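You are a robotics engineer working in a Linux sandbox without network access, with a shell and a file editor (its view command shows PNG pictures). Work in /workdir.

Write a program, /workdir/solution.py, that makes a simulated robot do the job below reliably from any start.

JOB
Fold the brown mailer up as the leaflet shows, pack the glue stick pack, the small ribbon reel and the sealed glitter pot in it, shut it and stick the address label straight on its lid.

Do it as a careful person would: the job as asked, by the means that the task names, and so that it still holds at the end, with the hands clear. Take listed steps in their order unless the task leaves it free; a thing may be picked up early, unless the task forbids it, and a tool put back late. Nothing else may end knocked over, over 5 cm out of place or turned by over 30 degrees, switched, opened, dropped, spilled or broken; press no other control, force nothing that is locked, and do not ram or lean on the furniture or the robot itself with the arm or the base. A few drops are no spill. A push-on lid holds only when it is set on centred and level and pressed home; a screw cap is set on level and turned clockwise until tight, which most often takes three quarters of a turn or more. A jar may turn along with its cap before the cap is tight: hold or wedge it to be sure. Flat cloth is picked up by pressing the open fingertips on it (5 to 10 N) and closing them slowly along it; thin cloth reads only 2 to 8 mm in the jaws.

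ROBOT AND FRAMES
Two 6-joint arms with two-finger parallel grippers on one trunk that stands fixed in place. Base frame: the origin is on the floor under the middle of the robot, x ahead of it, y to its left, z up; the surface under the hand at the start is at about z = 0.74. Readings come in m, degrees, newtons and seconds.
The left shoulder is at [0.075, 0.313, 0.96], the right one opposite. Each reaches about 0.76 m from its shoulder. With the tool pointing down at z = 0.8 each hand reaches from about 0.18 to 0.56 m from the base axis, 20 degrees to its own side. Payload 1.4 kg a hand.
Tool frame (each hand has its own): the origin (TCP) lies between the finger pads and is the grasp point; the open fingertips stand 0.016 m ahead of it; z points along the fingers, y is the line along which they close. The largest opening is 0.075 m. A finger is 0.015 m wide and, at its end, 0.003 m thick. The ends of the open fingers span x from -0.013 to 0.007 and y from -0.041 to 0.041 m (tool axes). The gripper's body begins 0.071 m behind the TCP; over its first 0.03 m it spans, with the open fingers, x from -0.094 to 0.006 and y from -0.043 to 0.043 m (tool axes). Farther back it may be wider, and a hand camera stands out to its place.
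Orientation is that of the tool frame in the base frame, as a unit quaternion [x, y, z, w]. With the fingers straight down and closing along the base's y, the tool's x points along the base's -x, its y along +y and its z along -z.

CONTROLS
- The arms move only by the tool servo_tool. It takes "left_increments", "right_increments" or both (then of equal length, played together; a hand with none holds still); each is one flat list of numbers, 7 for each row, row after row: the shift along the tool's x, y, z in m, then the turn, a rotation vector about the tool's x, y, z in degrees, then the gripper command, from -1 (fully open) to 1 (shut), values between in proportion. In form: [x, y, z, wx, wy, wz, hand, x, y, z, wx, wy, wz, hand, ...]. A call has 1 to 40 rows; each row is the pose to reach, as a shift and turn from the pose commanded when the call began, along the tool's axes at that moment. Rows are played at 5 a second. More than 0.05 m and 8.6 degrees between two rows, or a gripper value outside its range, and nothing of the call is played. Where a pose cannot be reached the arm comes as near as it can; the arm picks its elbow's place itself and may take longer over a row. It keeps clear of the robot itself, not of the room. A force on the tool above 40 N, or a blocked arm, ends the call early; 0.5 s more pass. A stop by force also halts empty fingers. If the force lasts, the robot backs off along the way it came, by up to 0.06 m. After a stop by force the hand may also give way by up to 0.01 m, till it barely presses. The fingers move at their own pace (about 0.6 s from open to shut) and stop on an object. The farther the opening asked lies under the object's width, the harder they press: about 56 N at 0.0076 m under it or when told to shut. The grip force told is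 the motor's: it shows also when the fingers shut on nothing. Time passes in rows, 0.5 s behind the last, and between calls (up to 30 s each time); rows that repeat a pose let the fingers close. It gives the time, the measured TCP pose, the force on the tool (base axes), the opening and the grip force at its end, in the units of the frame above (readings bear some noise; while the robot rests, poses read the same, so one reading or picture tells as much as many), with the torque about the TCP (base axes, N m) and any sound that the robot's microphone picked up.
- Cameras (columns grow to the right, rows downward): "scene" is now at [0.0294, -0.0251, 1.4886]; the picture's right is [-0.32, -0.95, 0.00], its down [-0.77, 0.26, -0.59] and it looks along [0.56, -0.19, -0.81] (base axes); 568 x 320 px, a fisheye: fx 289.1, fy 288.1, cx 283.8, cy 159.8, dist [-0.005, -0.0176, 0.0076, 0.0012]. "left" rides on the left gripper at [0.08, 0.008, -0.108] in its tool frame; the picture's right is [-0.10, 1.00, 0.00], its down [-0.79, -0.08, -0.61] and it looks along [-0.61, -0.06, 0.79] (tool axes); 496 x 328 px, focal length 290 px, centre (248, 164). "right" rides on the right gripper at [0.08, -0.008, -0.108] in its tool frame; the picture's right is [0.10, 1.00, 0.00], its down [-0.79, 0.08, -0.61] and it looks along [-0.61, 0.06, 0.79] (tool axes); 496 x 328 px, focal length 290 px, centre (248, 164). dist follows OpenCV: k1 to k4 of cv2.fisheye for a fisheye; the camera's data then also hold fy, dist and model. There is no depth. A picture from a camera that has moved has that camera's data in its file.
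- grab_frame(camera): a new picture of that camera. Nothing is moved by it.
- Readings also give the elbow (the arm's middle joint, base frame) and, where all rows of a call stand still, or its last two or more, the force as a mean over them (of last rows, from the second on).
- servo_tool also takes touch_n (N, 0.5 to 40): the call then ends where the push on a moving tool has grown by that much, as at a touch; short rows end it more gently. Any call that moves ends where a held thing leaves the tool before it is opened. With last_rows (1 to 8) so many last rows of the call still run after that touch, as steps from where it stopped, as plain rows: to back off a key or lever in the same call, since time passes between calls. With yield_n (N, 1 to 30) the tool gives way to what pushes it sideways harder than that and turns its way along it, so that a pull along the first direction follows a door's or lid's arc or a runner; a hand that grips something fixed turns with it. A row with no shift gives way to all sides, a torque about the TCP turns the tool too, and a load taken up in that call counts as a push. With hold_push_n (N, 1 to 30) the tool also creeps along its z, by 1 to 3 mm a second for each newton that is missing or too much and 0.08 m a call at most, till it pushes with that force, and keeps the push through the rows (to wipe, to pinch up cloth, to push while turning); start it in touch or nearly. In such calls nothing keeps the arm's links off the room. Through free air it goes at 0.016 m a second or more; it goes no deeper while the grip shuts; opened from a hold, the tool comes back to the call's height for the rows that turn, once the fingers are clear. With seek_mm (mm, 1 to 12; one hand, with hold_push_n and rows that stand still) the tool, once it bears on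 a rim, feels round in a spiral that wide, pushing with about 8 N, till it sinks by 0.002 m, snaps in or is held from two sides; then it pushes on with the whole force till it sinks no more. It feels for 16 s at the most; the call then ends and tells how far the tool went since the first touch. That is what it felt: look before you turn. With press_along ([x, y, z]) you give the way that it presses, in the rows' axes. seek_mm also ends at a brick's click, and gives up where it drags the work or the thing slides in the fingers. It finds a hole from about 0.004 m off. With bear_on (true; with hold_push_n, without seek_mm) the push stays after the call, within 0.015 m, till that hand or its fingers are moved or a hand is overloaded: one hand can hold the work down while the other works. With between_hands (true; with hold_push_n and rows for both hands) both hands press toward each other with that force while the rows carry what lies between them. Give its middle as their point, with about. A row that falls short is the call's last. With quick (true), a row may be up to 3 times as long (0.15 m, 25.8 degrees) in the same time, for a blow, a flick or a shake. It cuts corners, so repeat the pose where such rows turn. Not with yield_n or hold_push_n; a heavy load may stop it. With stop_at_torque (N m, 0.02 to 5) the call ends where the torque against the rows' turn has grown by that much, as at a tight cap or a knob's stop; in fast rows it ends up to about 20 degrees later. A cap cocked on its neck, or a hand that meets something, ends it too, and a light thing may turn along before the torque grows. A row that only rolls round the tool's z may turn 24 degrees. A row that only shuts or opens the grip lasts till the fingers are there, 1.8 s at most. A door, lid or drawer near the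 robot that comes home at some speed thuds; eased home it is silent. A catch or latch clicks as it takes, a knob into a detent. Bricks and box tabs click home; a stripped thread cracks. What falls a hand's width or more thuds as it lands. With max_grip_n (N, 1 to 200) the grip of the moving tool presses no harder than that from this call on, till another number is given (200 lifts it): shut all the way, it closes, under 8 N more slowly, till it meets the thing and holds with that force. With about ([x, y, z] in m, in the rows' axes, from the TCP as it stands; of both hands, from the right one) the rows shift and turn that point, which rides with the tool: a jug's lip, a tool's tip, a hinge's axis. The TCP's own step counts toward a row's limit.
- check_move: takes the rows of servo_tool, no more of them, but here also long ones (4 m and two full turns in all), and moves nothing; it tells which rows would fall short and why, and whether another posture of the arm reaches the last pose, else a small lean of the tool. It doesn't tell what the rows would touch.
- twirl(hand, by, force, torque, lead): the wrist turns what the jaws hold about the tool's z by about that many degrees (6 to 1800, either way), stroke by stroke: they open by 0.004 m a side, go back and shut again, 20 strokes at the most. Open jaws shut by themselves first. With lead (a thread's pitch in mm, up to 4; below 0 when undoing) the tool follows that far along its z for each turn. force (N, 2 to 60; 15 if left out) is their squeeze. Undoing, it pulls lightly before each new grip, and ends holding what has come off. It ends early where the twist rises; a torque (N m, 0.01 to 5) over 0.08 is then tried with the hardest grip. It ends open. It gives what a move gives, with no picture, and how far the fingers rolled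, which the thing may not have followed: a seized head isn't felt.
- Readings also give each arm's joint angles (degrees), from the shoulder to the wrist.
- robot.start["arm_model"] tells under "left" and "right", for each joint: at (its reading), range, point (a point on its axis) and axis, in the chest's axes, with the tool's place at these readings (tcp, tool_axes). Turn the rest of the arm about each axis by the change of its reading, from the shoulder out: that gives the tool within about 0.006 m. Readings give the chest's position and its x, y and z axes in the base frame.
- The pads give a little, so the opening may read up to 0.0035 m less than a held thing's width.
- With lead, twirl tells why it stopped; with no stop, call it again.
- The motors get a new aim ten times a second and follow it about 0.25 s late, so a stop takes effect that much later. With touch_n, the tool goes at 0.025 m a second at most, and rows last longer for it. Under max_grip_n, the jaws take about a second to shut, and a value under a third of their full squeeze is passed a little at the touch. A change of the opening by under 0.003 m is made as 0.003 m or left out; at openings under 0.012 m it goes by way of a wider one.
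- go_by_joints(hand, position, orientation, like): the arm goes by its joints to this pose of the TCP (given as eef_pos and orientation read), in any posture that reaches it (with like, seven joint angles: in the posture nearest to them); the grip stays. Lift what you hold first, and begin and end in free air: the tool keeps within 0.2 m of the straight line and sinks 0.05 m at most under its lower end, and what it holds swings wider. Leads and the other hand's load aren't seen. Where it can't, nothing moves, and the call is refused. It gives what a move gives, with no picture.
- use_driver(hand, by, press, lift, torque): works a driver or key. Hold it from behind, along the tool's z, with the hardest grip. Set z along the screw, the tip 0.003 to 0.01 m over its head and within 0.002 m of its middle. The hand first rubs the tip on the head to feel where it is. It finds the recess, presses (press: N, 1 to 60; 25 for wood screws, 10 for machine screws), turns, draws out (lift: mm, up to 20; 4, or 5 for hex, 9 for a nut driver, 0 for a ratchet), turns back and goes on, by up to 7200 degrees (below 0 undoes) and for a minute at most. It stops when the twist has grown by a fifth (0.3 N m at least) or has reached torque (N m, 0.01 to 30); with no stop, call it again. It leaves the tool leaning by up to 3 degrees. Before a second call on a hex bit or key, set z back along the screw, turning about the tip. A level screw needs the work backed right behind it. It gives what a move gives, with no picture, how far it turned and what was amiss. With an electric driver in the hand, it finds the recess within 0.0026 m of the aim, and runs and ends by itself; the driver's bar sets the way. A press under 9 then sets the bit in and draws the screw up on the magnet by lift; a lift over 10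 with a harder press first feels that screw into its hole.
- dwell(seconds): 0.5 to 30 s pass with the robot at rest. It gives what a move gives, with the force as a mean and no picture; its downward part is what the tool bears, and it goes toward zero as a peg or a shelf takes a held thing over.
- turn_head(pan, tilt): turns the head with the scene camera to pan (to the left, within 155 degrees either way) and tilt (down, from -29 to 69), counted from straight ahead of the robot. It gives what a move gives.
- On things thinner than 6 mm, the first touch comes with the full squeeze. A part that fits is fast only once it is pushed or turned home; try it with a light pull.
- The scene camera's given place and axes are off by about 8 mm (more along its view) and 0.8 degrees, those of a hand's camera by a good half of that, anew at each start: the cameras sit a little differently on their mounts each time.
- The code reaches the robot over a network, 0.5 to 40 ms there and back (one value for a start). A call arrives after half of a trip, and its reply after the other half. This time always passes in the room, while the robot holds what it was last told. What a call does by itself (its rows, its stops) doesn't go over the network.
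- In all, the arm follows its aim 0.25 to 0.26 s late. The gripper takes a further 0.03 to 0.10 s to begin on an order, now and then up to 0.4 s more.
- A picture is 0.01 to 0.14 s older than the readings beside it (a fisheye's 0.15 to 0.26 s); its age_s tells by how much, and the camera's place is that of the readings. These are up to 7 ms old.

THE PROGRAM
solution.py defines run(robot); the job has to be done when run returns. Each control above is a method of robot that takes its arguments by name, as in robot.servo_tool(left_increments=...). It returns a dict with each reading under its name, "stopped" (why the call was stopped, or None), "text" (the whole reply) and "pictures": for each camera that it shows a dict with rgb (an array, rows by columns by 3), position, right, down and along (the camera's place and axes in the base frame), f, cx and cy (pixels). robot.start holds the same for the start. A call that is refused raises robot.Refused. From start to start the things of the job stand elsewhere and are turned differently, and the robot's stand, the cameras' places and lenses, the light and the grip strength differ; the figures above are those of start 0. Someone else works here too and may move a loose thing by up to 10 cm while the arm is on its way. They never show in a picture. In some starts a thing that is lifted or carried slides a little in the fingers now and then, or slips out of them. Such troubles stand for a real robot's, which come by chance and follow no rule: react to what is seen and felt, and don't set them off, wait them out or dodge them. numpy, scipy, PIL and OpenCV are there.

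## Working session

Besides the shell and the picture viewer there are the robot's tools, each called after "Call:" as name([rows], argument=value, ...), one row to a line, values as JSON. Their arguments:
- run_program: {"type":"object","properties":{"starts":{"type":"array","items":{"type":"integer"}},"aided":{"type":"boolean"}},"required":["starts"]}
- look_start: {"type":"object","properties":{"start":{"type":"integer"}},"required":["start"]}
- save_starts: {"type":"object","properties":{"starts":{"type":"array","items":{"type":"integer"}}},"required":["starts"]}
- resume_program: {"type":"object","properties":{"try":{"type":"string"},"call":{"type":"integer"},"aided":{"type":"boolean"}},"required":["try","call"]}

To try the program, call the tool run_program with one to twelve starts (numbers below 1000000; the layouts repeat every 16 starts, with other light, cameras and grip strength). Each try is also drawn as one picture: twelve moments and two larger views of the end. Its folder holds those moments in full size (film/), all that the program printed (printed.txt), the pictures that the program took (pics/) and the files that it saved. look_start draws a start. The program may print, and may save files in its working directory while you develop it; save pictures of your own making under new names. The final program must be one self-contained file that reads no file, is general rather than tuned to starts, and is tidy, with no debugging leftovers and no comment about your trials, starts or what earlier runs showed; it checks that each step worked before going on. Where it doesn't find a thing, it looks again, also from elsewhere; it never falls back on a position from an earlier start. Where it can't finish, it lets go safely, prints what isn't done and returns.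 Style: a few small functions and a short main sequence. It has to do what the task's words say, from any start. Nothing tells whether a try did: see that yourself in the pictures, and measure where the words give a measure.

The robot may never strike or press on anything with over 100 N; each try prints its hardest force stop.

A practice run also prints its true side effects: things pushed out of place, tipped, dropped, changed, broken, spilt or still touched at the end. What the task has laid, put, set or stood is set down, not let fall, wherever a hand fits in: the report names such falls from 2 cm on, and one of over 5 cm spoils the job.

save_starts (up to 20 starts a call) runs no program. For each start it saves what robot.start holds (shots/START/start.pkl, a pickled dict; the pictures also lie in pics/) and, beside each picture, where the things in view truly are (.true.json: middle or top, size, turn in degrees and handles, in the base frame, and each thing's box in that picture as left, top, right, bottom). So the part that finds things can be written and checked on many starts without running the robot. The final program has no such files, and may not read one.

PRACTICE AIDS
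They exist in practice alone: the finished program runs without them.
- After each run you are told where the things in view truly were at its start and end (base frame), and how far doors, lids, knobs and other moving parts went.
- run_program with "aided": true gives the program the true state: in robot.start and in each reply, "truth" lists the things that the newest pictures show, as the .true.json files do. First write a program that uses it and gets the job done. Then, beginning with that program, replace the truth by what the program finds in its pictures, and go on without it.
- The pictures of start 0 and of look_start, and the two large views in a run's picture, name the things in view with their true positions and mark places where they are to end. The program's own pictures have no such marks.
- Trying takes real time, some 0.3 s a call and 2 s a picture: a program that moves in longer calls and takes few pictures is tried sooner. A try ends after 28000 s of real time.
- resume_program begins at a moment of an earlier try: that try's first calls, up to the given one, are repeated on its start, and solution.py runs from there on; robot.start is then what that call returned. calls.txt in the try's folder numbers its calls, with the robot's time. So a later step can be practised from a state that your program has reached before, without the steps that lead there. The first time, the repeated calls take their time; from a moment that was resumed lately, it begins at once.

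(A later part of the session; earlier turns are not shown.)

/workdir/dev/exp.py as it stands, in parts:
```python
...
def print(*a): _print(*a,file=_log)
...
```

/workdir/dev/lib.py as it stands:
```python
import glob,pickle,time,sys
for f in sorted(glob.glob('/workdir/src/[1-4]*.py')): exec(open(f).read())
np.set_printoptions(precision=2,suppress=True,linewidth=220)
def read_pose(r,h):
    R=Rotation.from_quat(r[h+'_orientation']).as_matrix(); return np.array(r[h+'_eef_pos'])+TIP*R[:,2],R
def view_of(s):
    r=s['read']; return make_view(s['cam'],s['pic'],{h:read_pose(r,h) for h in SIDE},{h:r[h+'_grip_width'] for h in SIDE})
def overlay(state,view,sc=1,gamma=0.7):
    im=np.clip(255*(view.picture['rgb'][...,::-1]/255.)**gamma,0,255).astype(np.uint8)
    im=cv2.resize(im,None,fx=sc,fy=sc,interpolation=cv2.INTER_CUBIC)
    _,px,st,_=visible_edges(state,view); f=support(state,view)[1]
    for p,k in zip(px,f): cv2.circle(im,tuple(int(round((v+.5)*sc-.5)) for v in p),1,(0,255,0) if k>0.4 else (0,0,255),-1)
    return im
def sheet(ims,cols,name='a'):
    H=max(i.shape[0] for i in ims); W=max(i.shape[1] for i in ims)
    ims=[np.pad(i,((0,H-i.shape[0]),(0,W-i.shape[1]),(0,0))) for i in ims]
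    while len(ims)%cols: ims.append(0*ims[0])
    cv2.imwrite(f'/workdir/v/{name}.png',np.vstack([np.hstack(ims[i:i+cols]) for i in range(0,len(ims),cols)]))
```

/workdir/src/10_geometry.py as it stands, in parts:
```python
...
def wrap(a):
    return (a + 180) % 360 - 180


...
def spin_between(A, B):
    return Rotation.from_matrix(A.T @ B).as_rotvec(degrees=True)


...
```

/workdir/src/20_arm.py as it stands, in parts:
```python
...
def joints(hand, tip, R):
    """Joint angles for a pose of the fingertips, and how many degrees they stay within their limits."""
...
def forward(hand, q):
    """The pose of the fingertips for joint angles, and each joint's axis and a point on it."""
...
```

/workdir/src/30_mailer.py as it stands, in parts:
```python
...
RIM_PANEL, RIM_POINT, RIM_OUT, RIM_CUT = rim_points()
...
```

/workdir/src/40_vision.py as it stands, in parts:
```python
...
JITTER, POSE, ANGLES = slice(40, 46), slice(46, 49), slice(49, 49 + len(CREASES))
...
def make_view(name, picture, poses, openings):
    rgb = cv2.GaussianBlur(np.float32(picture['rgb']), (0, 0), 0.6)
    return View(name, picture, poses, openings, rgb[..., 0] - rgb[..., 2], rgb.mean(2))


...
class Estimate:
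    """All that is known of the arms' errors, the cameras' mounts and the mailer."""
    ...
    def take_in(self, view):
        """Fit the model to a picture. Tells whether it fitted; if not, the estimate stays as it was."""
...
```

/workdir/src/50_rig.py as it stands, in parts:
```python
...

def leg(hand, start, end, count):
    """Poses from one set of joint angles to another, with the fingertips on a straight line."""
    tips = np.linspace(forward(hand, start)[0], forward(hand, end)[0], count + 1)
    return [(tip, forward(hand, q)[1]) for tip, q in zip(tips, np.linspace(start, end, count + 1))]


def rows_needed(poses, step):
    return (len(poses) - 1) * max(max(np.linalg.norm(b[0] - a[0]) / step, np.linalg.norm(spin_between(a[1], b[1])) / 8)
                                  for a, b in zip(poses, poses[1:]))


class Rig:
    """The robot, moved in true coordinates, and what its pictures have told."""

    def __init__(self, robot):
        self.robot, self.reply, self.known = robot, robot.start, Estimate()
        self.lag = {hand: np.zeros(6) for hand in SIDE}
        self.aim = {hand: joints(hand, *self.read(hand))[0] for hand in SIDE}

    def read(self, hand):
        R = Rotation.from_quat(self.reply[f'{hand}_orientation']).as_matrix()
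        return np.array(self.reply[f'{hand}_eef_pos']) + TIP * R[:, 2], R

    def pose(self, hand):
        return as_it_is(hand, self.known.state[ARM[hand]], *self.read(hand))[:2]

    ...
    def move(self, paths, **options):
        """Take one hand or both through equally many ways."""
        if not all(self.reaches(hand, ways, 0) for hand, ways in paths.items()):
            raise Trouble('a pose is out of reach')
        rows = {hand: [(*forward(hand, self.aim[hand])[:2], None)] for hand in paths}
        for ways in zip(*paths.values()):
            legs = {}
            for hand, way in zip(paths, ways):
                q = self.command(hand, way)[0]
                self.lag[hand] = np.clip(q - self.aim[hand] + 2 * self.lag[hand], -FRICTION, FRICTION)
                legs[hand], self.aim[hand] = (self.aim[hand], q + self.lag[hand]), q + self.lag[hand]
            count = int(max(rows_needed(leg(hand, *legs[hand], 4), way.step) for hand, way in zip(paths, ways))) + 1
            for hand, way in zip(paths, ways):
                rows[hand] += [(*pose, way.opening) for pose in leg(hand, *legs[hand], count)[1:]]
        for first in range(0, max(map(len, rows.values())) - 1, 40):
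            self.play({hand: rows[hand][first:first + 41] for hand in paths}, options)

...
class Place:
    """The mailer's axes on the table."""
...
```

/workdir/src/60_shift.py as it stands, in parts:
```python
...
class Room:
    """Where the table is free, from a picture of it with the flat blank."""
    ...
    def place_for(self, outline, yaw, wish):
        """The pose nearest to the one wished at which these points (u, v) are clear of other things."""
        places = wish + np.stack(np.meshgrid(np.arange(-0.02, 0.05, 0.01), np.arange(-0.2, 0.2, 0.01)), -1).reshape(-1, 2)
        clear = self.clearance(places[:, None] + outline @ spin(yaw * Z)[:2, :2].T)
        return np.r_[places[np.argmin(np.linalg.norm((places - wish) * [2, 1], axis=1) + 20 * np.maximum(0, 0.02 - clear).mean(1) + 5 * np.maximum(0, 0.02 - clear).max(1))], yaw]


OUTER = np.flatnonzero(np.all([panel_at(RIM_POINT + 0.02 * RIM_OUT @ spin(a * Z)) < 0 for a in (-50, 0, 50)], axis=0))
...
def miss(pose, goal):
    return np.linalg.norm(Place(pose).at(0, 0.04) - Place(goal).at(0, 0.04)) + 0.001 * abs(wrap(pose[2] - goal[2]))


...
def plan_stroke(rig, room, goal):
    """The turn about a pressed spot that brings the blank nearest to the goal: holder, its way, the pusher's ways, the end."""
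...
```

Call:
run_program(starts=[0,1,2,3,4,5,6,7], aided=false)

```text
start 0: the program ran to its end; ended at 45 s after 26 calls; force stops 0; side effects: none; picture: runs/028_start0/film.png
truly, at the start (base frame, m): brown mailer middle [0.37, -0.067, 0.741], turned -91.0 degrees; glue stick pack middle [0.353, 0.374, 0.761], turned 141.0 degrees; brown mailer inside top [0.374, -0.067, 0.743], turned -91.0 degrees; small ribbon reel middle [0.579, 0.309, 0.76], turned 126.0 degrees; sealed glitter pot middle [0.491, 0.235, 0.765], turned 174.0 degrees; brown mailer front wall middle [0.292, -0.066, 0.741], turned to 0.0 degrees (shut 90.0, open 0.0); brown mailer left front ear middle [0.295, 0.041, 0.741], turned to -0.0 degrees (shut 90.0, open 0.0); brown mailer right front ear middle [0.293, -0.173, 0.741], turned to -0.0 degrees (shut 90.0, open 0.0); brown mailer left outer wall middle [0.371, 0.048, 0.741], turned to -0.0 degrees (shut 90.0, open 0.0); brown mailer right outer wall middle [0.369, -0.182, 0.741], turned to -0.0 degrees (shut 90.0, open 0.0); brown mailer left wall top middle [0.372, 0.078, 0.741], turned to -0.0 degrees (shut 90.0, open 0.0); brown mailer right wall top middle [0.369, -0.212, 0.741], turned to -0.0 degrees (shut 90.0, open 0.0); brown mailer back wall middle [0.448, -0.068, 0.741], turned to -0.0 degrees (shut 90.0, open 0.0); brown mailer left inner wall middle [0.372, 0.107, 0.741], turned to -0.0 degrees (shut 90.0, open 0.0); brown mailer right inner wall middle [0.368, -0.241, 0.741], turned to -0.0 degrees (shut 90.0, open 0.0); brown mailer left back ear middle [0.448, 0.04, 0.741], turned to 0.0 degrees (shut 90.0, open 0.0)
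truly, at the end (base frame, m): brown mailer middle [0.37, -0.067, 0.741], turned -91.0 degrees; glue stick pack middle [0.353, 0.374, 0.761], turned 141.0 degrees; brown mailer inside top [0.374, -0.067, 0.743], turned -91.0 degrees; small ribbon reel middle [0.579, 0.309, 0.76], turned 126.0 degrees; sealed glitter pot middle [0.491, 0.235, 0.765], turned 174.0 degrees; address label middle [0.452, -0.401, 0.815], turned -60.0 degrees; brown mailer right front ear middle [0.293, -0.173, 0.741], turned to -0.0 degrees (shut 90.0, open 0.0); brown mailer right inner wall middle [0.368, -0.241, 0.741], turned to -0.0 degrees (shut 90.0, open 0.0); brown mailer right wall top middle [0.369, -0.212, 0.741], turned to -0.0 degrees (shut 90.0, open 0.0); brown mailer right outer wall middle [0.369, -0.182, 0.741], turned to -0.0 degrees (shut 90.0, open 0.0); order parts board middle [0.44, 0.296, 0.746], turned -90.0 degrees; brown mailer left inner wall middle [0.372, 0.107, 0.741], turned to -0.0 degrees (shut 90.0, open 0.0); label feeder middle [0.491, -0.378, 0.777], turned -60.0 degrees; brown mailer right back ear middle [0.446, -0.175, 0.741], turned to 0.0 degrees (shut 90.0, open 0.0); brown mailer front wall middle [0.292, -0.066, 0.741], turned to 0.0 degrees (shut 90.0, open 0.0); brown mailer left wall top middle [0.372, 0.078, 0.741], turned to -0.0 degrees (shut 90.0, open 0.0)
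truly, parts that move: brown mailer front wall turns from 90 (shut) to 0 (open) degrees: 0 at the start, 0 to 0 on the way, 0 at the end; brown mailer left front ear turns from 90 (shut) to 0 (open) degrees: -0 at the start, -0 to -0 on the way, -0 at the end; brown mailer right front ear turns from 90 (shut) to 0 (open) degrees: -0 at the start, -0 to -0 on the way, -0 at the end; brown mailer left outer wall turns from 90 (shut) to 0 (open) degrees: -0 at the start, -0 to -0 on the way, -0 at the end; brown mailer right outer wall turns from 90 (shut) to 0 (open) degrees: -0 at the start, -0 to -0 on the way, -0 at the end; brown mailer left wall top turns from 90 (shut) to 0 (open) degrees: -0 at the start, -0 to -0 on the way, -0 at the end; brown mailer right wall top turns from 90 (shut) to 0 (open) degrees: -0 at the start, -0 to -0 on the way, -0 at the end; brown mailer back wall turns from 90 (shut) to 0 (open) degrees: -0 at the start, -0 to -0 on the way, -0 at the end

start 1: the program ran to its end; ended at 17 s after 11 calls; force stops 0; side effects: none; picture: runs/028_start1/film.png
truly, at the start (base frame, m): brown mailer middle [0.471, -0.197, 0.741], turned -123.0 degrees; glue stick pack middle [0.633, 0.179, 0.761], turned -46.0 degrees; brown mailer inside top [0.474, -0.199, 0.743], turned -123.0 degrees; small ribbon reel middle [0.413, 0.123, 0.76], turned -8.0 degrees; sealed glitter pot middle [0.549, 0.278, 0.765], turned -108.0 degrees; address label middle [0.565, -0.491, 0.815], turned -65.0 degrees; brown mailer right inner wall middle [0.375, -0.342, 0.741], turned to -0.0 degrees (shut 90.0, open 0.0); brown mailer right wall top middle [0.391, -0.318, 0.741], turned to -0.0 degrees (shut 90.0, open 0.0); brown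 mailer right outer wall middle [0.408, -0.293, 0.741], turned to -0.0 degrees (shut 90.0, open 0.0); brown mailer right front ear middle [0.348, -0.244, 0.741], turned to -0.0 degrees (shut 90.0, open 0.0); brown mailer right back ear middle [0.476, -0.328, 0.741], turned to 0.0 degrees (shut 90.0, open 0.0); brown mailer right lid wing middle [0.548, -0.362, 0.741], turned to 0.0 degrees (shut 90.0, open 0.0); order parts board middle [0.532, 0.213, 0.746], turned -91.0 degrees; label feeder middle [0.606, -0.472, 0.777], turned -65.0 degrees; brown mailer front wall middle [0.405, -0.154, 0.741], turned to 0.0 degrees (shut 90.0, open 0.0)
truly, at the end (base frame, m): brown mailer middle [0.471, -0.197, 0.741], turned -123.0 degrees; glue stick pack middle [0.633, 0.179, 0.761], turned -46.0 degrees; brown mailer inside top [0.474, -0.199, 0.743], turned -123.0 degrees; sealed glitter pot middle [0.549, 0.278, 0.765], turned -108.0 degrees; address label middle [0.565, -0.491, 0.815], turned -65.0 degrees; brown mailer front wall middle [0.405, -0.154, 0.741], turned to 0.0 degrees (shut 90.0, open 0.0); brown mailer right front ear middle [0.348, -0.244, 0.741], turned to -0.0 degrees (shut 90.0, open 0.0); brown mailer left front ear middle [0.465, -0.065, 0.741], turned to -0.0 degrees (shut 90.0, open 0.0); brown mailer right outer wall middle [0.408, -0.293, 0.741], turned to -0.0 degrees (shut 90.0, open 0.0); brown mailer left outer wall middle [0.533, -0.1, 0.741], turned to -0.0 degrees (shut 90.0, open 0.0); brown mailer right wall top middle [0.391, -0.318, 0.741], turned to -0.0 degrees (shut 90.0, open 0.0); brown mailer left wall top middle [0.55, -0.075, 0.741], turned to -0.0 degrees (shut 90.0, open 0.0); brown mailer back wall middle [0.536, -0.239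, 0.741], turned to -0.0 degrees (shut 90.0, open 0.0); brown mailer right inner wall middle [0.375, -0.342, 0.741], turned to -0.0 degrees (shut 90.0, open 0.0); brown mailer right back ear middle [0.476, -0.328, 0.741], turned to 0.0 degrees (shut 90.0, open 0.0); brown mailer left inner wall middle [0.566, -0.051, 0.741], turned to -0.0 degrees (shut 90.0, open 0.0)
truly, parts that move: brown mailer right inner wall turns from 90 (shut) to 0 (open) degrees: -0 at the start, -0 to -0 on the way, -0 at the end; brown mailer right wall top turns from 90 (shut) to 0 (open) degrees: -0 at the start, -0 to -0 on the way, -0 at the end; brown mailer right outer wall turns from 90 (shut) to 0 (open) degrees: -0 at the start, -0 to -0 on the way, -0 at the end; brown mailer right front ear turns from 90 (shut) to 0 (open) degrees: -0 at the start, -0 to -0 on the way, -0 at the end; brown mailer right back ear turns from 90 (shut) to 0 (open) degrees: 0 at the start, 0 to 0 on the way, 0 at the end; brown mailer right lid wing turns from 90 (shut) to 0 (open) degrees: 0 at the start, 0 to 0 on the way, 0 at the end; brown mailer front wall turns from 90 (shut) to 0 (open) degrees: 0 at the start, 0 to 0 on the way, 0 at the end; brown mailer left front ear turns from 90 (shut) to 0 (open) degrees: -0 at the start, -0 to -0 on the way, -0 at the end

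start 2: the program ran to its end; ended at 17 s after 11 calls; force stops 0; side effects: none; picture: runs/028_start2/film.png
truly, at the start (base frame, m): brown mailer middle [0.447, -0.11, 0.741], turned 163.0 degrees; glue stick pack middle [0.453, 0.117, 0.761], turned 0.0 degrees; brown mailer inside top [0.446, -0.114, 0.743], turned 163.0 degrees; small ribbon reel middle [0.348, 0.133, 0.764], turned 65.0 degrees; sealed glitter pot middle [0.504, 0.278, 0.76], turned 90.0 degrees; address label middle [0.395, -0.485, 0.815], turned -103.0 degrees; brown mailer right front ear middle [0.366, -0.006, 0.741], turned to -0.0 degrees (shut 90.0, open 0.0); brown mailer right lid wing middle [0.311, -0.231, 0.741], turned to 0.0 degrees (shut 90.0, open 0.0); brown mailer right back ear middle [0.322, -0.153, 0.741], turned to 0.0 degrees (shut 90.0, open 0.0); order parts board middle [0.436, 0.193, 0.746], turned -96.0 degrees; brown mailer lid middle [0.403, -0.258, 0.741], turned to -0.0 degrees (shut 90.0, open 0.0); brown mailer back wall middle [0.425, -0.185, 0.741], turned to -0.0 degrees (shut 90.0, open 0.0); brown mailer right inner wall middle [0.28, -0.061, 0.741], turned to -0.0 degrees (shut 90.0, open 0.0); brown mailer right outer wall middle [0.337, -0.077, 0.741], turned to -0.0 degrees (shut 90.0, open 0.0); brown mailer right wall top middle [0.308, -0.069, 0.741], turned to -0.0 degrees (shut 90.0, open 0.0); brown mailer tuck flap middle [0.382, -0.328, 0.741], turned to -0.0 degrees (shut 90.0, open 0.0)
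truly, at the end (base frame, m): brown mailer middle [0.447, -0.11, 0.741], turned 163.0 degrees; glue stick pack middle [0.453, 0.117, 0.761], turned 0.0 degrees; brown mailer inside top [0.446, -0.114, 0.743], turned 163.0 degrees; sealed glitter pot middle [0.504, 0.278, 0.76], turned 90.0 degrees; address label middle [0.395, -0.485, 0.815], turned -103.0 degrees; brown mailer right back ear middle [0.322, -0.153, 0.741], turned to 0.0 degrees (shut 90.0, open 0.0); brown mailer back wall middle [0.425, -0.185, 0.741], turned to -0.0 degrees (shut 90.0, open 0.0); brown mailer right outer wall middle [0.337, -0.077, 0.741], turned to -0.0 degrees (shut 90.0, open 0.0); brown mailer right wall top middle [0.308, -0.069, 0.741], turned to -0.0 degrees (shut 90.0, open 0.0); brown mailer right lid wing middle [0.311, -0.231, 0.741], turned to 0.0 degrees (shut 90.0, open 0.0); brown mailer lid middle [0.403, -0.258, 0.741], turned to -0.0 degrees (shut 90.0, open 0.0); brown mailer right inner wall middle [0.28, -0.061, 0.741], turned to -0.0 degrees (shut 90.0, open 0.0); brown mailer right front ear middle [0.366, -0.006, 0.741], turned to -0.0 degrees (shut 90.0, open 0.0); brown mailer front wall middle [0.469, -0.036, 0.741], turned to 0.0 degrees (shut 90.0, open 0.0); brown mailer left back ear middle [0.528, -0.214, 0.741], turned to 0.0 degrees (shut 90.0, open 0.0); brown mailer tuck flap middle [0.382, -0.328, 0.741], turned to -0.0 degrees (shut 90.0, open 0.0)
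truly, parts that move: brown mailer right front ear turns from 90 (shut) to 0 (open) degrees: -0 at the start, -0 to -0 on the way, -0 at the end; brown mailer right lid wing turns from 90 (shut) to 0 (open) degrees: 0 at the start, 0 to 0 on the way, 0 at the end; brown mailer right back ear turns from 90 (shut) to 0 (open) degrees: 0 at the start, 0 to 0 on the way, 0 at the end; brown mailer lid turns from 90 (shut) to 0 (open) degrees: -0 at the start, -0 to -0 on the way, -0 at the end; brown mailer back wall turns from 90 (shut) to 0 (open) degrees: -0 at the start, -0 to -0 on the way, -0 at the end; brown mailer right inner wall turns from 90 (shut) to 0 (open) degrees: -0 at the start, -0 to -0 on the way, -0 at the end; brown mailer right outer wall turns from 90 (shut) to 0 (open) degrees: -0 at the start, -0 to -0 on the way, -0 at the end; brown mailer right wall top turns from 90 (shut) to 0 (open) degrees: -0 at the start, -0 to -0 on the way, -0 at the end

start 3: the program ran to its end; ended at 19 s after 11 calls; force stops 0; side effects: none; picture: runs/028_start3/film.png
truly, at the start (base frame, m): brown mailer middle [0.501, -0.127, 0.741], turned -15.0 degrees; glue stick pack middle [0.599, 0.298, 0.761], turned 120.0 degrees; brown mailer inside top [0.502, -0.123, 0.743], turned -15.0 degrees; small ribbon reel middle [0.427, 0.323, 0.764], turned -173.0 degrees; sealed glitter pot middle [0.367, 0.205, 0.765], turned -139.0 degrees; address label middle [0.436, -0.366, 0.815], turned -110.0 degrees; label feeder middle [0.479, -0.381, 0.777], turned -110.0 degrees; brown mailer left lid wing middle [0.448, 0.048, 0.741], turned to 0.0 degrees (shut 90.0, open 0.0); order parts board middle [0.482, 0.251, 0.746], turned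 -92.0 degrees; brown mailer left back ear middle [0.417, -0.025, 0.741], turned to 0.0 degrees (shut 90.0, open 0.0); brown mailer left inner wall middle [0.333, -0.082, 0.741], turned to -0.0 degrees (shut 90.0, open 0.0); brown mailer left wall top middle [0.361, -0.09, 0.741], turned to -0.0 degrees (shut 90.0, open 0.0); brown mailer left outer wall middle [0.39, -0.097, 0.741], turned to -0.0 degrees (shut 90.0, open 0.0); brown mailer tuck flap middle [0.559, 0.093, 0.741], turned to -0.0 degrees (shut 90.0, open 0.0); brown mailer lid middle [0.541, 0.023, 0.741], turned to -0.0 degrees (shut 90.0, open 0.0); brown mailer back wall middle [0.521, -0.051, 0.741], turned to -0.0 degrees (shut 90.0, open 0.0)
truly, at the end (base frame, m): brown mailer middle [0.501, -0.127, 0.741], turned -15.0 degrees; glue stick pack middle [0.599, 0.298, 0.761], turned 120.0 degrees; brown mailer inside top [0.502, -0.123, 0.743], turned -15.0 degrees; small ribbon reel middle [0.427, 0.323, 0.764], turned -173.0 degrees; address label middle [0.436, -0.366, 0.815], turned -110.0 degrees; brown mailer left outer wall middle [0.39, -0.097, 0.741], turned to -0.0 degrees (shut 90.0, open 0.0); brown mailer left wall top middle [0.361, -0.09, 0.741], turned to -0.0 degrees (shut 90.0, open 0.0); brown mailer left back ear middle [0.417, -0.025, 0.741], turned to 0.0 degrees (shut 90.0, open 0.0); brown mailer left front ear middle [0.378, -0.173, 0.741], turned to -0.0 degrees (shut 90.0, open 0.0); brown mailer left inner wall middle [0.333, -0.082, 0.741], turned to -0.0 degrees (shut 90.0, open 0.0); brown mailer back wall middle [0.521, -0.051, 0.741], turned to -0.0 degrees (shut 90.0, open 0.0); brown mailer front wall middle [0.481, -0.202, 0.741], turned to 0.0 degrees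 (shut 90.0, open 0.0); brown mailer left lid wing middle [0.448, 0.048, 0.741], turned to 0.0 degrees (shut 90.0, open 0.0); brown mailer lid middle [0.541, 0.023, 0.741], turned to -0.0 degrees (shut 90.0, open 0.0); brown mailer right outer wall middle [0.612, -0.156, 0.741], turned to -0.0 degrees (shut 90.0, open 0.0); brown mailer right back ear middle [0.624, -0.08, 0.741], turned to 0.0 degrees (shut 90.0, open 0.0)
truly, parts that move: brown mailer left lid wing turns from 90 (shut) to 0 (open) degrees: 0 at the start, 0 to 0 on the way, 0 at the end; brown mailer left back ear turns from 90 (shut) to 0 (open) degrees: 0 at the start, 0 to 0 on the way, 0 at the end; brown mailer left inner wall turns from 90 (shut) to 0 (open) degrees: -0 at the start, -0 to -0 on the way, -0 at the end; brown mailer left wall top turns from 90 (shut) to 0 (open) degrees: -0 at the start, -0 to -0 on the way, -0 at the end; brown mailer left outer wall turns from 90 (shut) to 0 (open) degrees: -0 at the start, -0 to -0 on the way, -0 at the end; brown mailer tuck flap turns from 90 (shut) to 0 (open) degrees: -0 at the start, -0 to -0 on the way, -0 at the end; brown mailer lid turns from 90 (shut) to 0 (open) degrees: -0 at the start, -0 to -0 on the way, -0 at the end; brown mailer back wall turns from 90 (shut) to 0 (open) degrees: -0 at the start, -0 to -0 on the way, -0 at the end

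start 4: the program ran to its end; ended at 46 s after 26 calls; force stops 0; side effects: none; picture: runs/028_start4/film.png
truly, at the start (base frame, m): brown mailer middle [0.392, -0.023, 0.741], turned 8.0 degrees; glue stick pack middle [0.285, 0.384, 0.761], turned 71.0 degrees; brown mailer inside top [0.392, -0.019, 0.743], turned 8.0 degrees; small ribbon reel middle [0.352, 0.276, 0.764], turned -121.0 degrees; sealed glitter pot middle [0.372, 0.421, 0.765], turned -106.0 degrees; address label middle [0.322, -0.377, 0.815], turned -59.0 degrees; brown mailer left outer wall middle [0.279, -0.039, 0.741], turned to -0.0 degrees (shut 90.0, open 0.0); brown mailer left wall top middle [0.249, -0.043, 0.741], turned to -0.0 degrees (shut 90.0, open 0.0); brown mailer left inner wall middle [0.22, -0.047, 0.741], turned to -0.0 degrees (shut 90.0, open 0.0); brown mailer left back ear middle [0.276, 0.038, 0.741], turned to 0.0 degrees (shut 90.0, open 0.0); brown mailer left front ear middle [0.297, -0.114, 0.741], turned to -0.0 degrees (shut 90.0, open 0.0); brown mailer tuck flap middle [0.361, 0.202, 0.741], turned to -0.0 degrees (shut 90.0, open 0.0); order parts board middle [0.388, 0.352, 0.746], turned -79.0 degrees; brown mailer back wall middle [0.382, 0.054, 0.741], turned to -0.0 degrees (shut 90.0, open 0.0); brown mailer front wall middle [0.403, -0.1, 0.741], turned to 0.0 degrees (shut 90.0, open 0.0); brown mailer left lid wing middle [0.276, 0.117, 0.741], turned to 0.0 degrees (shut 90.0, open 0.0)
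truly, at the end (base frame, m): brown mailer middle [0.392, -0.023, 0.741], turned 8.0 degrees; glue stick pack middle [0.285, 0.384, 0.761], turned 71.0 degrees; brown mailer inside top [0.392, -0.019, 0.743], turned 8.0 degrees; small ribbon reel middle [0.352, 0.276, 0.764], turned -121.0 degrees; sealed glitter pot middle [0.372, 0.421, 0.765], turned -106.0 degrees; address label middle [0.322, -0.377, 0.815], turned -59.0 degrees; label feeder middle [0.361, -0.354, 0.777], turned -59.0 degrees; order parts board middle [0.388, 0.352, 0.746], turned -79.0 degrees; brown mailer tuck flap middle [0.361, 0.202, 0.741], turned to -0.0 degrees (shut 90.0, open 0.0); brown mailer left lid wing middle [0.276, 0.117, 0.741], turned to 0.0 degrees (shut 90.0, open 0.0); brown mailer left front ear middle [0.297, -0.114, 0.741], turned to -0.0 degrees (shut 90.0, open 0.0); brown mailer lid middle [0.371, 0.13, 0.741], turned to -0.0 degrees (shut 90.0, open 0.0); brown mailer front wall middle [0.403, -0.1, 0.741], turned to 0.0 degrees (shut 90.0, open 0.0); brown mailer left inner wall middle [0.22, -0.047, 0.741], turned to -0.0 degrees (shut 90.0, open 0.0); brown mailer left wall top middle [0.249, -0.043, 0.741], turned to -0.0 degrees (shut 90.0, open 0.0); brown mailer left outer wall middle [0.279, -0.039, 0.741], turned to -0.0 degrees (shut 90.0, open 0.0)
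truly, parts that move: brown mailer left outer wall turns from 90 (shut) to 0 (open) degrees: -0 at the start, -0 to -0 on the way, -0 at the end; brown mailer left wall top turns from 90 (shut) to 0 (open) degrees: -0 at the start, -0 to -0 on the way, -0 at the end; brown mailer left inner wall turns from 90 (shut) to 0 (open) degrees: -0 at the start, -0 to -0 on the way, -0 at the end; brown mailer left back ear turns from 90 (shut) to 0 (open) degrees: 0 at the start, 0 to 0 on the way, 0 at the end; brown mailer left front ear turns from 90 (shut) to 0 (open) degrees: -0 at the start, -0 to -0 on the way, -0 at the end; brown mailer tuck flap turns from 90 (shut) to 0 (open) degrees: -0 at the start, -0 to -0 on the way, -0 at the end; brown mailer back wall turns from 90 (shut) to 0 (open) degrees: -0 at the start, -0 to -0 on the way, -0 at the end; brown mailer front wall turns from 90 (shut) to 0 (open) degrees: 0 at the start, 0 to 0 on the way, 0 at the end

start 5: the program ran to its end; ended at 45 s after 26 calls; force stops 0; side effects: none; picture: runs/028_start5/film.png
truly, at the start (base frame, m): brown mailer middle [0.433, -0.063, 0.741], turned 133.0 degrees; glue stick pack middle [0.402, 0.225, 0.761], turned -56.0 degrees; brown mailer inside top [0.43, -0.065, 0.743], turned 133.0 degrees; small ribbon reel middle [0.309, 0.156, 0.761], turned -132.0 degrees; sealed glitter pot middle [0.333, 0.304, 0.765], turned -148.0 degrees; address label middle [0.361, -0.404, 0.815], turned -75.0 degrees; brown mailer lid middle [0.321, -0.168, 0.741], turned to -0.0 degrees (shut 90.0, open 0.0); brown mailer right lid wing middle [0.254, -0.099, 0.741], turned to 0.0 degrees (shut 90.0, open 0.0); brown mailer right inner wall middle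 [0.314, 0.064, 0.741], turned to -0.0 degrees (shut 90.0, open 0.0); brown mailer back wall middle [0.376, -0.116, 0.741], turned to -0.0 degrees (shut 90.0, open 0.0); brown mailer tuck flap middle [0.268, -0.218, 0.741], turned to -0.0 degrees (shut 90.0, open 0.0); brown mailer right wall top middle [0.334, 0.043, 0.741], turned to -0.0 degrees (shut 90.0, open 0.0); brown mailer right back ear middle [0.304, -0.037, 0.741], turned to 0.0 degrees (shut 90.0, open 0.0); order parts board middle [0.359, 0.231, 0.746], turned -113.0 degrees; brown mailer right outer wall middle [0.355, 0.021, 0.741], turned to -0.0 degrees (shut 90.0, open 0.0); brown mailer right front ear middle [0.416, 0.068, 0.741], turned to -0.0 degrees (shut 90.0, open 0.0)
truly, at the end (base frame, m): brown mailer middle [0.433, -0.063, 0.741], turned 133.0 degrees; glue stick pack middle [0.402, 0.225, 0.761], turned -56.0 degrees; brown mailer inside top [0.43, -0.065, 0.743], turned 133.0 degrees; small ribbon reel middle [0.309, 0.156, 0.761], turned -132.0 degrees; sealed glitter pot middle [0.333, 0.304, 0.765], turned -148.0 degrees; address label middle [0.361, -0.404, 0.815], turned -75.0 degrees; brown mailer tuck flap middle [0.268, -0.218, 0.741], turned to -0.0 degrees (shut 90.0, open 0.0); order parts board middle [0.359, 0.231, 0.746], turned -113.0 degrees; label feeder middle [0.405, -0.391, 0.777], turned -75.0 degrees; brown mailer left lid wing middle [0.386, -0.239, 0.741], turned to 0.0 degrees (shut 90.0, open 0.0); brown mailer lid middle [0.321, -0.168, 0.741], turned to -0.0 degrees (shut 90.0, open 0.0); brown mailer right lid wing middle [0.254, -0.099, 0.741], turned to 0.0 degrees (shut 90.0, open 0.0); brown mailer back wall middle [0.376, -0.116, 0.741], turned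 to -0.0 degrees (shut 90.0, open 0.0); brown mailer left back ear middle [0.451, -0.193, 0.741], turned to 0.0 degrees (shut 90.0, open 0.0); brown mailer right inner wall middle [0.314, 0.064, 0.741], turned to -0.0 degrees (shut 90.0, open 0.0); brown mailer right wall top middle [0.334, 0.043, 0.741], turned to -0.0 degrees (shut 90.0, open 0.0)
truly, parts that move: brown mailer lid turns from 90 (shut) to 0 (open) degrees: -0 at the start, -0 to -0 on the way, -0 at the end; brown mailer right lid wing turns from 90 (shut) to 0 (open) degrees: 0 at the start, 0 to 0 on the way, 0 at the end; brown mailer right inner wall turns from 90 (shut) to 0 (open) degrees: -0 at the start, -0 to -0 on the way, -0 at the end; brown mailer back wall turns from 90 (shut) to 0 (open) degrees: -0 at the start, -0 to -0 on the way, -0 at the end; brown mailer tuck flap turns from 90 (shut) to 0 (open) degrees: -0 at the start, -0 to -0 on the way, -0 at the end; brown mailer right wall top turns from 90 (shut) to 0 (open) degrees: -0 at the start, -0 to -0 on the way, -0 at the end; brown mailer right back ear turns from 90 (shut) to 0 (open) degrees: 0 at the start, 0 to 0 on the way, 0 at the end; brown mailer right outer wall turns from 90 (shut) to 0 (open) degrees: -0 at the start, -0 to -0 on the way, -0 at the end

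start 6: the program ran to its end; ended at 46 s after 26 calls; force stops 0; side effects: none; picture: runs/028_start6/film.png
truly, at the start (base frame, m): brown mailer middle [0.35, 0.024, 0.741], turned -157.0 degrees; glue stick pack middle [0.328, 0.304, 0.76], turned -124.0 degrees; brown mailer inside top [0.351, 0.02, 0.743], turned -157.0 degrees; small ribbon reel middle [0.437, 0.34, 0.764], turned 0.0 degrees; sealed glitter pot middle [0.318, 0.482, 0.76], turned -146.0 degrees; address label middle [0.319, -0.298, 0.815], turned -94.0 degrees; brown mailer right outer wall middle [0.244, -0.021, 0.741], turned to -0.0 degrees (shut 90.0, open 0.0); brown mailer right wall top middle [0.216, -0.033, 0.741], turned to -0.0 degrees (shut 90.0, open 0.0); brown mailer right back ear middle [0.281, -0.089, 0.741], turned to 0.0 degrees (shut 90.0, open 0.0); brown mailer right inner wall middle [0.19, -0.044, 0.741], turned to -0.0 degrees (shut 90.0, open 0.0); brown mailer right front ear middle [0.221, 0.052, 0.741], turned to -0.0 degrees (shut 90.0, open 0.0); brown mailer back wall middle [0.38, -0.048, 0.741], turned to -0.0 degrees (shut 90.0, open 0.0); brown mailer front wall middle [0.319, 0.095, 0.741], turned to 0.0 degrees (shut 90.0, open 0.0); brown mailer right lid wing middle [0.322, -0.157, 0.741], turned to 0.0 degrees (shut 90.0, open 0.0); order parts board middle [0.401, 0.399, 0.746], turned -83.0 degrees; brown mailer lid middle [0.41, -0.119, 0.741], turned to -0.0 degrees (shut 90.0, open 0.0)
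truly, at the end (base frame, m): brown mailer middle [0.35, 0.024, 0.741], turned -157.0 degrees; glue stick pack middle [0.328, 0.304, 0.76], turned -124.0 degrees; brown mailer inside top [0.351, 0.02, 0.743], turned -157.0 degrees; small ribbon reel middle [0.437, 0.34, 0.764], turned 0.0 degrees; sealed glitter pot middle [0.318, 0.482, 0.76], turned -146.0 degrees; address label middle [0.319, -0.298, 0.815], turned -94.0 degrees; label feeder middle [0.364, -0.301, 0.777], turned -94.0 degrees; brown mailer right lid wing middle [0.322, -0.157, 0.741], turned to 0.0 degrees (shut 90.0, open 0.0); order parts board middle [0.401, 0.399, 0.746], turned -83.0 degrees; brown mailer right back ear middle [0.281, -0.089, 0.741], turned to 0.0 degrees (shut 90.0, open 0.0); brown mailer front wall middle [0.319, 0.095, 0.741], turned to 0.0 degrees (shut 90.0, open 0.0); brown mailer tuck flap middle [0.439, -0.186, 0.741], turned to -0.0 degrees (shut 90.0, open 0.0); brown mailer left front ear middle [0.419, 0.136, 0.741], turned to -0.0 degrees (shut 90.0, open 0.0); brown mailer lid middle [0.41, -0.119, 0.741], turned to -0.0 degrees (shut 90.0, open 0.0); brown mailer right front ear middle [0.221, 0.052, 0.741], turned to -0.0 degrees (shut 90.0, open 0.0); brown mailer right inner wall middle [0.19, -0.044, 0.741], turned to -0.0 degrees (shut 90.0, open 0.0)
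truly, parts that move: brown mailer right outer wall turns from 90 (shut) to 0 (open) degrees: -0 at the start, -0 to -0 on the way, -0 at the end; brown mailer right wall top turns from 90 (shut) to 0 (open) degrees: -0 at the start, -0 to -0 on the way, -0 at the end; brown mailer right back ear turns from 90 (shut) to 0 (open) degrees: 0 at the start, 0 to 0 on the way, 0 at the end; brown mailer right inner wall turns from 90 (shut) to 0 (open) degrees: -0 at the start, -0 to -0 on the way, -0 at the end; brown mailer right front ear turns from 90 (shut) to 0 (open) degrees: -0 at the start, -0 to -0 on the way, -0 at the end; brown mailer back wall turns from 90 (shut) to 0 (open) degrees: -0 at the start, -0 to -0 on the way, -0 at the end; brown mailer front wall turns from 90 (shut) to 0 (open) degrees: 0 at the start, 0 to 0 on the way, 0 at the end; brown mailer right lid wing turns from 90 (shut) to 0 (open) degrees: 0 at the start, 0 to 0 on the way, 0 at the end

start 7: the program ran to its end; ended at 47 s after 26 calls; force stops 0; side effects: none; picture: runs/028_start7/film.png
truly, at the start (base frame, m): brown mailer middle [0.453, -0.046, 0.741], turned 117.0 degrees; glue stick pack middle [0.464, 0.342, 0.761], turned 144.0 degrees; brown mailer inside top [0.449, -0.048, 0.743], turned 117.0 degrees; small ribbon reel middle [0.378, 0.214, 0.76], turned -48.0 degrees; sealed glitter pot middle [0.355, 0.373, 0.765], turned 120.0 degrees; address label middle [0.41, -0.413, 0.815], turned -74.0 degrees; brown mailer lid middle [0.316, -0.117, 0.741], turned to -0.0 degrees (shut 90.0, open 0.0); brown mailer tuck flap middle [0.251, -0.15, 0.741], turned to -0.0 degrees (shut 90.0, open 0.0); brown mailer back wall middle [0.383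, -0.082, 0.741], turned to -0.0 degrees (shut 90.0, open 0.0); brown mailer right lid wing middle [0.271, -0.032, 0.741], turned to 0.0 degrees (shut 90.0, open 0.0); brown mailer left lid wing middle [0.359, -0.203, 0.741], turned to 0.0 degrees (shut 90.0, open 0.0); brown mailer right back ear middle [0.336, 0.014, 0.741], turned to 0.0 degrees (shut 90.0, open 0.0); brown mailer left back ear middle [0.434, -0.177, 0.741], turned to 0.0 degrees (shut 90.0, open 0.0); brown mailer right outer wall middle [0.401, 0.056, 0.741], turned to -0.0 degrees (shut 90.0, open 0.0); brown mailer left outer wall middle [0.505, -0.149, 0.741], turned to -0.0 degrees (shut 90.0, open 0.0); brown mailer right inner wall middle [0.374, 0.108, 0.741], turned to 0.0 degrees (shut 90.0, open 0.0)
truly, at the end (base frame, m): brown mailer middle [0.453, -0.046, 0.741], turned 117.0 degrees; glue stick pack middle [0.464, 0.342, 0.761], turned 144.0 degrees; brown mailer inside top [0.449, -0.048, 0.743], turned 117.0 degrees; small ribbon reel middle [0.378, 0.214, 0.76], turned -48.0 degrees; address label middle [0.41, -0.413, 0.815], turned -74.0 degrees; brown mailer left lid wing middle [0.359, -0.203, 0.741], turned to 0.0 degrees (shut 90.0, open 0.0); brown mailer tuck flap middle [0.251, -0.15, 0.741], turned to -0.0 degrees (shut 90.0, open 0.0); order parts board middle [0.414, 0.307, 0.746], turned -88.0 degrees; brown mailer lid middle [0.316, -0.117, 0.741], turned to -0.0 degrees (shut 90.0, open 0.0); label feeder middle [0.454, -0.401, 0.777], turned -74.0 degrees; brown mailer left back ear middle [0.434, -0.177, 0.741], turned to 0.0 degrees (shut 90.0, open 0.0); brown mailer right inner wall middle [0.374, 0.108, 0.741], turned to 0.0 degrees (shut 90.0, open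 0.0); brown mailer right wall top middle [0.387, 0.083, 0.741], turned to -0.0 degrees (shut 90.0, open 0.0); brown mailer back wall middle [0.383, -0.082, 0.741], turned to -0.0 degrees (shut 90.0, open 0.0); brown mailer right lid wing middle [0.271, -0.032, 0.741], turned to 0.0 degrees (shut 90.0, open 0.0); brown mailer right outer wall middle [0.401, 0.056, 0.741], turned to -0.0 degrees (shut 90.0, open 0.0)
truly, parts that move: brown mailer lid turns from 90 (shut) to 0 (open) degrees: -0 at the start, -0 to -0 on the way, -0 at the end; brown mailer tuck flap turns from 90 (shut) to 0 (open) degrees: -0 at the start, -0 to -0 on the way, -0 at the end; brown mailer back wall turns from 90 (shut) to 0 (open) degrees: -0 at the start, -0 to -0 on the way, -0 at the end; brown mailer right lid wing turns from 90 (shut) to 0 (open) degrees: 0 at the start, 0 to 0 on the way, 0 at the end; brown mailer left lid wing turns from 90 (shut) to 0 (open) degrees: 0 at the start, 0 to 0 on the way, 0 at the end; brown mailer right back ear turns from 90 (shut) to 0 (open) degrees: 0 at the start, 0 to 0 on the way, 0 at the end; brown mailer left back ear turns from 90 (shut) to 0 (open) degrees: 0 at the start, 0 to 0 on the way, 0 at the end; brown mailer right outer wall turns from 90 (shut) to 0 (open) degrees: -0 at the start, -0 to -0 on the way, -0 at the end
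```

```bash
cd /workdir; for d in $(ls -d runs/* | tail -8); do echo $d; grep -v "calibrate:" $d/log.txt | cut -c1-75 | awk '{printf "%s %s %s %s %s %s %s; ", $3,$4,$5,$6,$7,$8,$9} END {print ""}'; done
```

```text
runs/028_start0
l(220 520 211) e(0 0 1) F(2; scene ok n238 0.95 (375 -59 270); l(-23 16 96) e(1 -0 -4) F(-4; left ok n130 0.94 dtip(-4 6 -2); l(-10 -0 98) e(-3 -0 -2) F(2; left ok n109 0.79 dtip(-3 -2 -3); l(21 -40 103) e(2 -1 3) F(-4; left ok n138 0.84 dtip(-1 0 -0); l(-70 54 97) e(-1 0 -3) F(2; left ok n119 0.87 dtip(0 -2 1); l(-47 29 101) e(-1 -1 1) F(2; left ok n87 0.84 dtip(0 0 -0); l(-362 -124 188) e(0 1 -2) F(-0; r(20 14 99) e(2 2 -1) F(0; right ok n116 0.91 dtip(-12 13 -7); r(1 3 101) e(3 3 1) F(-2; right ok n104 0.90 dtip(6 -2 -3); r(-35 -36 99) e(-1 -2 -1) F(3; right ok n166 0.79 dtip(3 0 6); r(70 40 101) e(-1 -0 1) F(-2; right ok n125 0.90 dtip(-1 -4 2); r(43 21 100) e(-0 -0 -0) F(-1; right ok n102 0.86 dtip(-0 -0 -0); r(234 -122 188) e(-2 1 -2) F(-1; call 26, t=46 s, real 82 s; 
runs/028_start1
l(220 519 208) e(0 -1 -2) F(0; scene ok n236 0.96 (474 -203 238); l(-60 -143 96) e(-3 2 -4) F(-2; left ok n159 0.76 dtip(-6 3 -7); l(12 2 97) e(-1 -0 -3) F(-3; left ok n119 0.87 dtip(1 -4 -1); l(28 -120 99) e(3 -4 -1) F(0; left ok n171 0.79 dtip(-0 0 -1); hand out of reach, approached as far; move ended early: out of reach {'left':; l(6 -108 104) e(97 -51 4) F(-1; 842, in test    ; in SIDE: calibrate(rig, hand)   ;       ; line 662, in calibrate   ; hand, rig.mailer().at(0, 0.04), *po   ;       ; line 560, in arrive   ;       ;       ; line 801, in _dbg_move   ; paths, *a, **k)    ;       ; line 540, in move   ; + 41] for hand in paths}, optio;       ; line 556, in play   ; move ended early: {self.reply['stopped'] or 'out of; move ended early: out of reach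 ;       ; 
runs/028_start2
l(220 521 210) e(0 1 0) F(-1; scene ok n239 0.92 (453 -103 164); l(65 2 104) e(3 3 4) F(5; left ok n148 0.89 dtip(-5 -7 1); l(39 40 97) e(-1 -2 -3) F(-3; left ok n95 0.85 dtip(-2 -0 1); l(73 78 103) e(-1 3 3) F(2; left ok n136 0.83 dtip(-1 1 -3); hand out of reach, approached as far; move ended early: out of reach {'left':; l(57 51 100) e(56 82 0) F(-1; 842, in test    ; in SIDE: calibrate(rig, hand)   ;       ; line 662, in calibrate   ; hand, rig.mailer().at(0, 0.04), *po   ;       ; line 560, in arrive   ;       ;       ; line 801, in _dbg_move   ; paths, *a, **k)    ;       ; line 540, in move   ; + 41] for hand in paths}, optio;       ; line 556, in play   ; move ended early: {self.reply['stopped'] or 'out of; move ended early: out of reach ;       ; 
runs/028_start3
l(219 520 209) e(-1 -0 -1) F(-2; scene ok n239 0.93 (495 -123 345); l(-83 78 106) e(2 -2 6) F(3; left ok n143 0.80 dtip(-3 5 -7); l(-39 36 95) e(1 4 -5) F(3; left ok n129 0.93 dtip(-2 3 -0); l(-70 -5 104) e(-2 -0 4) F(-4; left ok n154 0.91 dtip(-1 -0 1); hand out of reach, approached as far; move ended early: out of reach {'left':; l(-64 9 105) e(-53 -101 5) F(-1; 842, in test    ; in SIDE: calibrate(rig, hand)   ;       ; line 662, in calibrate   ; hand, rig.mailer().at(0, 0.04), *po   ;       ; line 560, in arrive   ;       ;       ; line 801, in _dbg_move   ; paths, *a, **k)    ;       ; line 540, in move   ; + 41] for hand in paths}, optio;       ; line 556, in play   ; move ended early: {self.reply['stopped'] or 'out of; move ended early: out of reach ;       ; 
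runs/028_start4
l(219 521 210) e(-1 1 -0) F(-0; scene ok n238 0.92 (390 -31 7); l(-18 64 102) e(4 -2 2) F(-2; left ok n117 0.79 dtip(4 -5 -7); l(-40 52 98) e(-1 3 -2) F(-1; left ok n113 0.87 dtip(-2 -0 -1); l(-81 24 101) e(-1 -2 1) F(0; left ok n131 0.89 dtip(0 1 2); l(18 108 99) e(-1 0 -1) F(0; left ok n137 0.79 dtip(-2 -1 1); l(-7 88 100) e(0 1 -0) F(1; left ok n92 0.79 dtip(0 -0 -0); l(-95 342 191) e(2 -1 1) F(1; r(-22 22 102) e(5 2 2) F(-2; right ok n140 0.88 dtip(-3 -19 1); r(-42 37 99) e(-1 -3 -1) F(1; right ok n94 0.82 dtip(1 1 1); r(-76 72 100) e(-1 1 0) F(-1; right ok n138 0.83 dtip(-0 1 -3); r(4 -32 99) e(1 -2 -1) F(3; right ok n143 0.83 dtip(-0 0 -0); r(-18 -4 99) e(-1 0 -1) F(1; right ok n116 0.85 dtip(-0 -1 0); r(-170 -254 193) e(2 -1 3) F(0; call 26, t=46 s, real 81 s; 
runs/028_start5
l(217 521 211) e(-3 1 1) F(-1; scene ok n241 0.94 (423 -61 133); l(32 43 102) e(-1 4 2) F(6; left ok n99 0.94 dtip(2 4 -3); l(34 61 98) e(1 -1 -2) F(-1; left ok n111 0.85 dtip(2 -2 -2); l(43 109 102) e(-2 1 2) F(0; left ok n140 0.79 dtip(-0 -0 -0); l(38 -23 97) e(1 -3 -3) F(-1; left ok n162 0.83 dtip(2 2 1); l(39 15 101) e(0 1 1) F(-2; left ok n105 0.81 dtip(1 -1 -0); l(383 -120 188) e(0 0 -2) F(1; r(10 72 99) e(4 -1 -1) F(-0; right ok n145 0.88 dtip(1 8 2); r(27 66 103) e(-3 -1 3) F(-1; right ok n91 0.86 dtip(1 0 0); r(79 69 99) e(2 1 -1) F(-2; right ok n151 0.84 dtip(-0 0 0); r(-50 91 100) e(-0 1 -0) F(2; right ok n122 0.79 dtip(0 1 -0); r(-18 83 100) e(-1 -1 -0) F(-0; right ok n91 0.82 dtip(-0 0 -0); r(-55 290 191) e(-0 -1 1) F(1; call 26, t=45 s, real 73 s; 
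runs/028_start6
l(221 521 210) e(1 1 -0) F(-0; scene ok n239 0.87 (340 15 203); l(12 13 102) e(0 5 2) F(-0; left ok n114 0.82 dtip(5 -6 -2); l(35 12 97) e(1 -5 -3) F(-1; left ok n109 0.90 dtip(-0 1 -1); l(80 24 101) e(-0 1 1) F(-0; left ok n146 0.91 dtip(1 1 -0); l(-42 -17 99) e(0 -0 -1) F(-2; left ok n159 0.81 dtip(1 -0 -0); l(-10 -8 101) e(-0 -3 1) F(-1; left ok n118 0.86 dtip(-0 -1 -1); l(-29 -294 189) e(-0 0 -1) F(2; r(28 55 104) e(-4 3 4) F(-2; right ok n107 0.83 dtip(7 0 1); r(39 30 101) e(0 1 1) F(-1; right ok n140 0.88 dtip(3 -1 0); r(64 -11 100) e(1 -0 -0) F(3; right ok n158 0.88 dtip(1 -1 -0); r(17 108 99) e(1 -1 -1) F(2; right ok n163 0.74 dtip(1 -2 1); r(29 76 100) e(0 -1 0) F(-1; right ok n101 0.82 dtip(0 0 -1); r(212 256 192) e(-1 -1 2) F(-2; call 26, t=46 s, real 81 s; 
runs/028_start7
l(218 520 211) e(-2 -0 1) F(-1; scene ok n240 0.90 (454 -42 116); l(29 48 103) e(-3 -2 3) F(1; left ok n95 0.85 dtip(6 -11 -8); l(26 70 98) e(3 -2 -2) F(-2; left ok n120 0.86 dtip(4 -3 -2); l(18 121 100) e(-1 2 0) F(3; left ok n170 0.82 dtip(1 -1 2); l(56 -5 97) e(0 -1 -3) F(-2; left ok n151 0.81 dtip(-0 3 2); l(46 29 101) e(1 1 1) F(-1; left ok n113 0.80 dtip(-1 -0 1); l(400 24 189) e(2 1 -1) F(-2; r(-4 72 102) e(-0 -1 2) F(-1; right ok n139 0.87 dtip(6 4 3); r(20 75 98) e(-0 -0 -2) F(0; right ok n88 0.84 dtip(-2 -3 2); r(66 90 102) e(1 -0 2) F(-2; right ok n143 0.82 dtip(1 -1 -1); r(-64 73 98) e(-1 1 -2) F(1; right ok n130 0.83 dtip(-1 1 -1); r(-30 75 101) e(-0 -2 1) F(0; right ok n107 0.92 dtip(-1 0 -0); r(-137 295 190) e(-1 1 -0) F(0; call 26, t=47 s, real 85 s; 
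```

```bash
cd /workdir && python3 - <<'E'
s=open('src/50_rig.py').read()
a=s.index('def leg('); b=s.index('def rows_needed')
s=s[:a]+'''def leg(hand, start, end, count):
    """Poses from one set of joint angles to another, with the fingertips on a straight line if that is in reach."""
    poses = [forward(hand, q)[:2] for q in np.linspace(start, end, count + 1)]
    straight = [(tip, R) for tip, (_, R) in zip(np.linspace(poses[0][0], poses[-1][0], count + 1), poses)]
    return straight if all(joints(hand, *pose)[1] > 1 for pose in straight[1:-1]) else poses


'''+s[b:]
s=s.replace('''            count = int(max(rows_needed(leg(hand, *legs[hand], 4), way.step) for hand, way in zip(paths, ways))) + 1
''','''            count = 1
            while any(too_far(leg(hand, *legs[hand], count), way.step) for hand, way in zip(paths, ways)):
                count += 1
''')
a=s.index('def rows_needed'); b=s.index('class Rig')
s=s[:a]+'''def too_far(poses, step):
    return any(np.linalg.norm(b[0] - a[0]) > step or np.linalg.norm(spin_between(a[1], b[1])) > 8 for a, b in zip(poses, poses[1:]))


'''+s[b:]
open('src/50_rig.py','w').write(s)
E
sed -i 's/src\/\[1-4\]/src\/[1-8]/' dev/lib.py
cat >> dev/lib.py <<'E'
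def load_view(f):
    d=pickle.load(open(f,'rb')); return make_view(d['name'],d['picture'],d['poses'],d['openings']),d
def fake_rig(state=None):
    r=Rig.__new__(Rig); r.known=Estimate()
    if state is not None: r.known.state=state.copy()
    return r
E
cat > dev/t4.py <<'E'
exec(open('/workdir/dev/lib.py').read())
ims=[]
for k in range(8):
    v,d=load_view(sorted(glob.glob(f'runs/028_start{k}/view*.pkl'))[0]); rig=fake_rig(d['state']); rig.known.covariance=d['covariance']; rig.known.take_in(v)
    room=Room(rig.known.state,v); im=cv2.cvtColor(np.uint8(np.clip(room.distance*4000,0,255)),cv2.COLOR_GRAY2BGR); im=cv2.resize(im,None,fx=1.5,fy=1.5)
    to=lambda P:np.int32((P[...,:2]-room.CORNER)[...,::-1]/room.CELL*1.5)
    yaw=0 if abs(wrap(rig.known.pose[2]))<70 else 180
    goal=room.place_for(RIM_POINT[OUTER][:,:2],yaw,np.array([0.39,0.03 if yaw else -0.03])); o=f'{k} edge {room.edge:.2f} goal {goal}'
    def dr(pose,c):
        for p in to(RIM_POINT[OUTER]@Place(pose).axes.T+Place(pose).origin): cv2.circle(im,tuple(int(a) for a in p),1,c,-1)
    dr(rig.known.pose,(0,0,255)); t=time.time()
    for i in range(4):
        if miss(rig.known.pose, goal) < 0.03 and abs(wrap(rig.known.pose[2] - goal[2])) < 15: break
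        try: holder,hold,ways,end=plan_stroke(rig,room,goal)
        except Trouble as e: o+=str(e); break
        rig.known.state[POSE]=end; o+=f' | {holder} {end}'
        cv2.circle(im,tuple(int(a) for a in to(hold.tip)),4,(255,0,0),-1); cv2.polylines(im,[to(np.array([w.tip for w in ways]))],False,(255,0,255),2)
    dr(rig.known.pose,(0,160,0)); print(o,f'{time.time()-t:.1f}s'); ims.append(im[::-1,::-1].copy())
sheet(ims,3)
E
python3 dev/t4.py
```

```text
0 edge 0.40 goal [ 0.37 -0.04  0.  ]there is no way to turn the blank 0.9s
1 edge 0.35 goal [ 0.37 -0.06  0.  ] | left [ 0.41 -0.05 20.  ]there is no way to turn the blank 1.8s
2 edge 0.40 goal [ 0.39 -0.04  0.  ] | right [  0.42  -0.04 -10.  ]there is no way to turn the blank 2.0s
3 edge 0.40 goal [ 0.39 -0.04  0.  ]there is no way to turn the blank 1.0s
4 edge 0.20 goal [ 0.39 -0.04  0.  ] 0.0s
5 edge 0.40 goal [ 0.39 -0.04  0.  ] | left [ 0.42 -0.05 10.  ] | right [ 0.42 -0.04  0.  ] | left [ 0.42 -0.05 10.  ] | right [ 0.42 -0.04  0.  ] 2.4s
6 edge 0.19 goal [ 0.43 -0.04  0.  ] 0.0s
7 edge 0.23 goal [ 0.42 -0.04  0.  ] 0.0s
```

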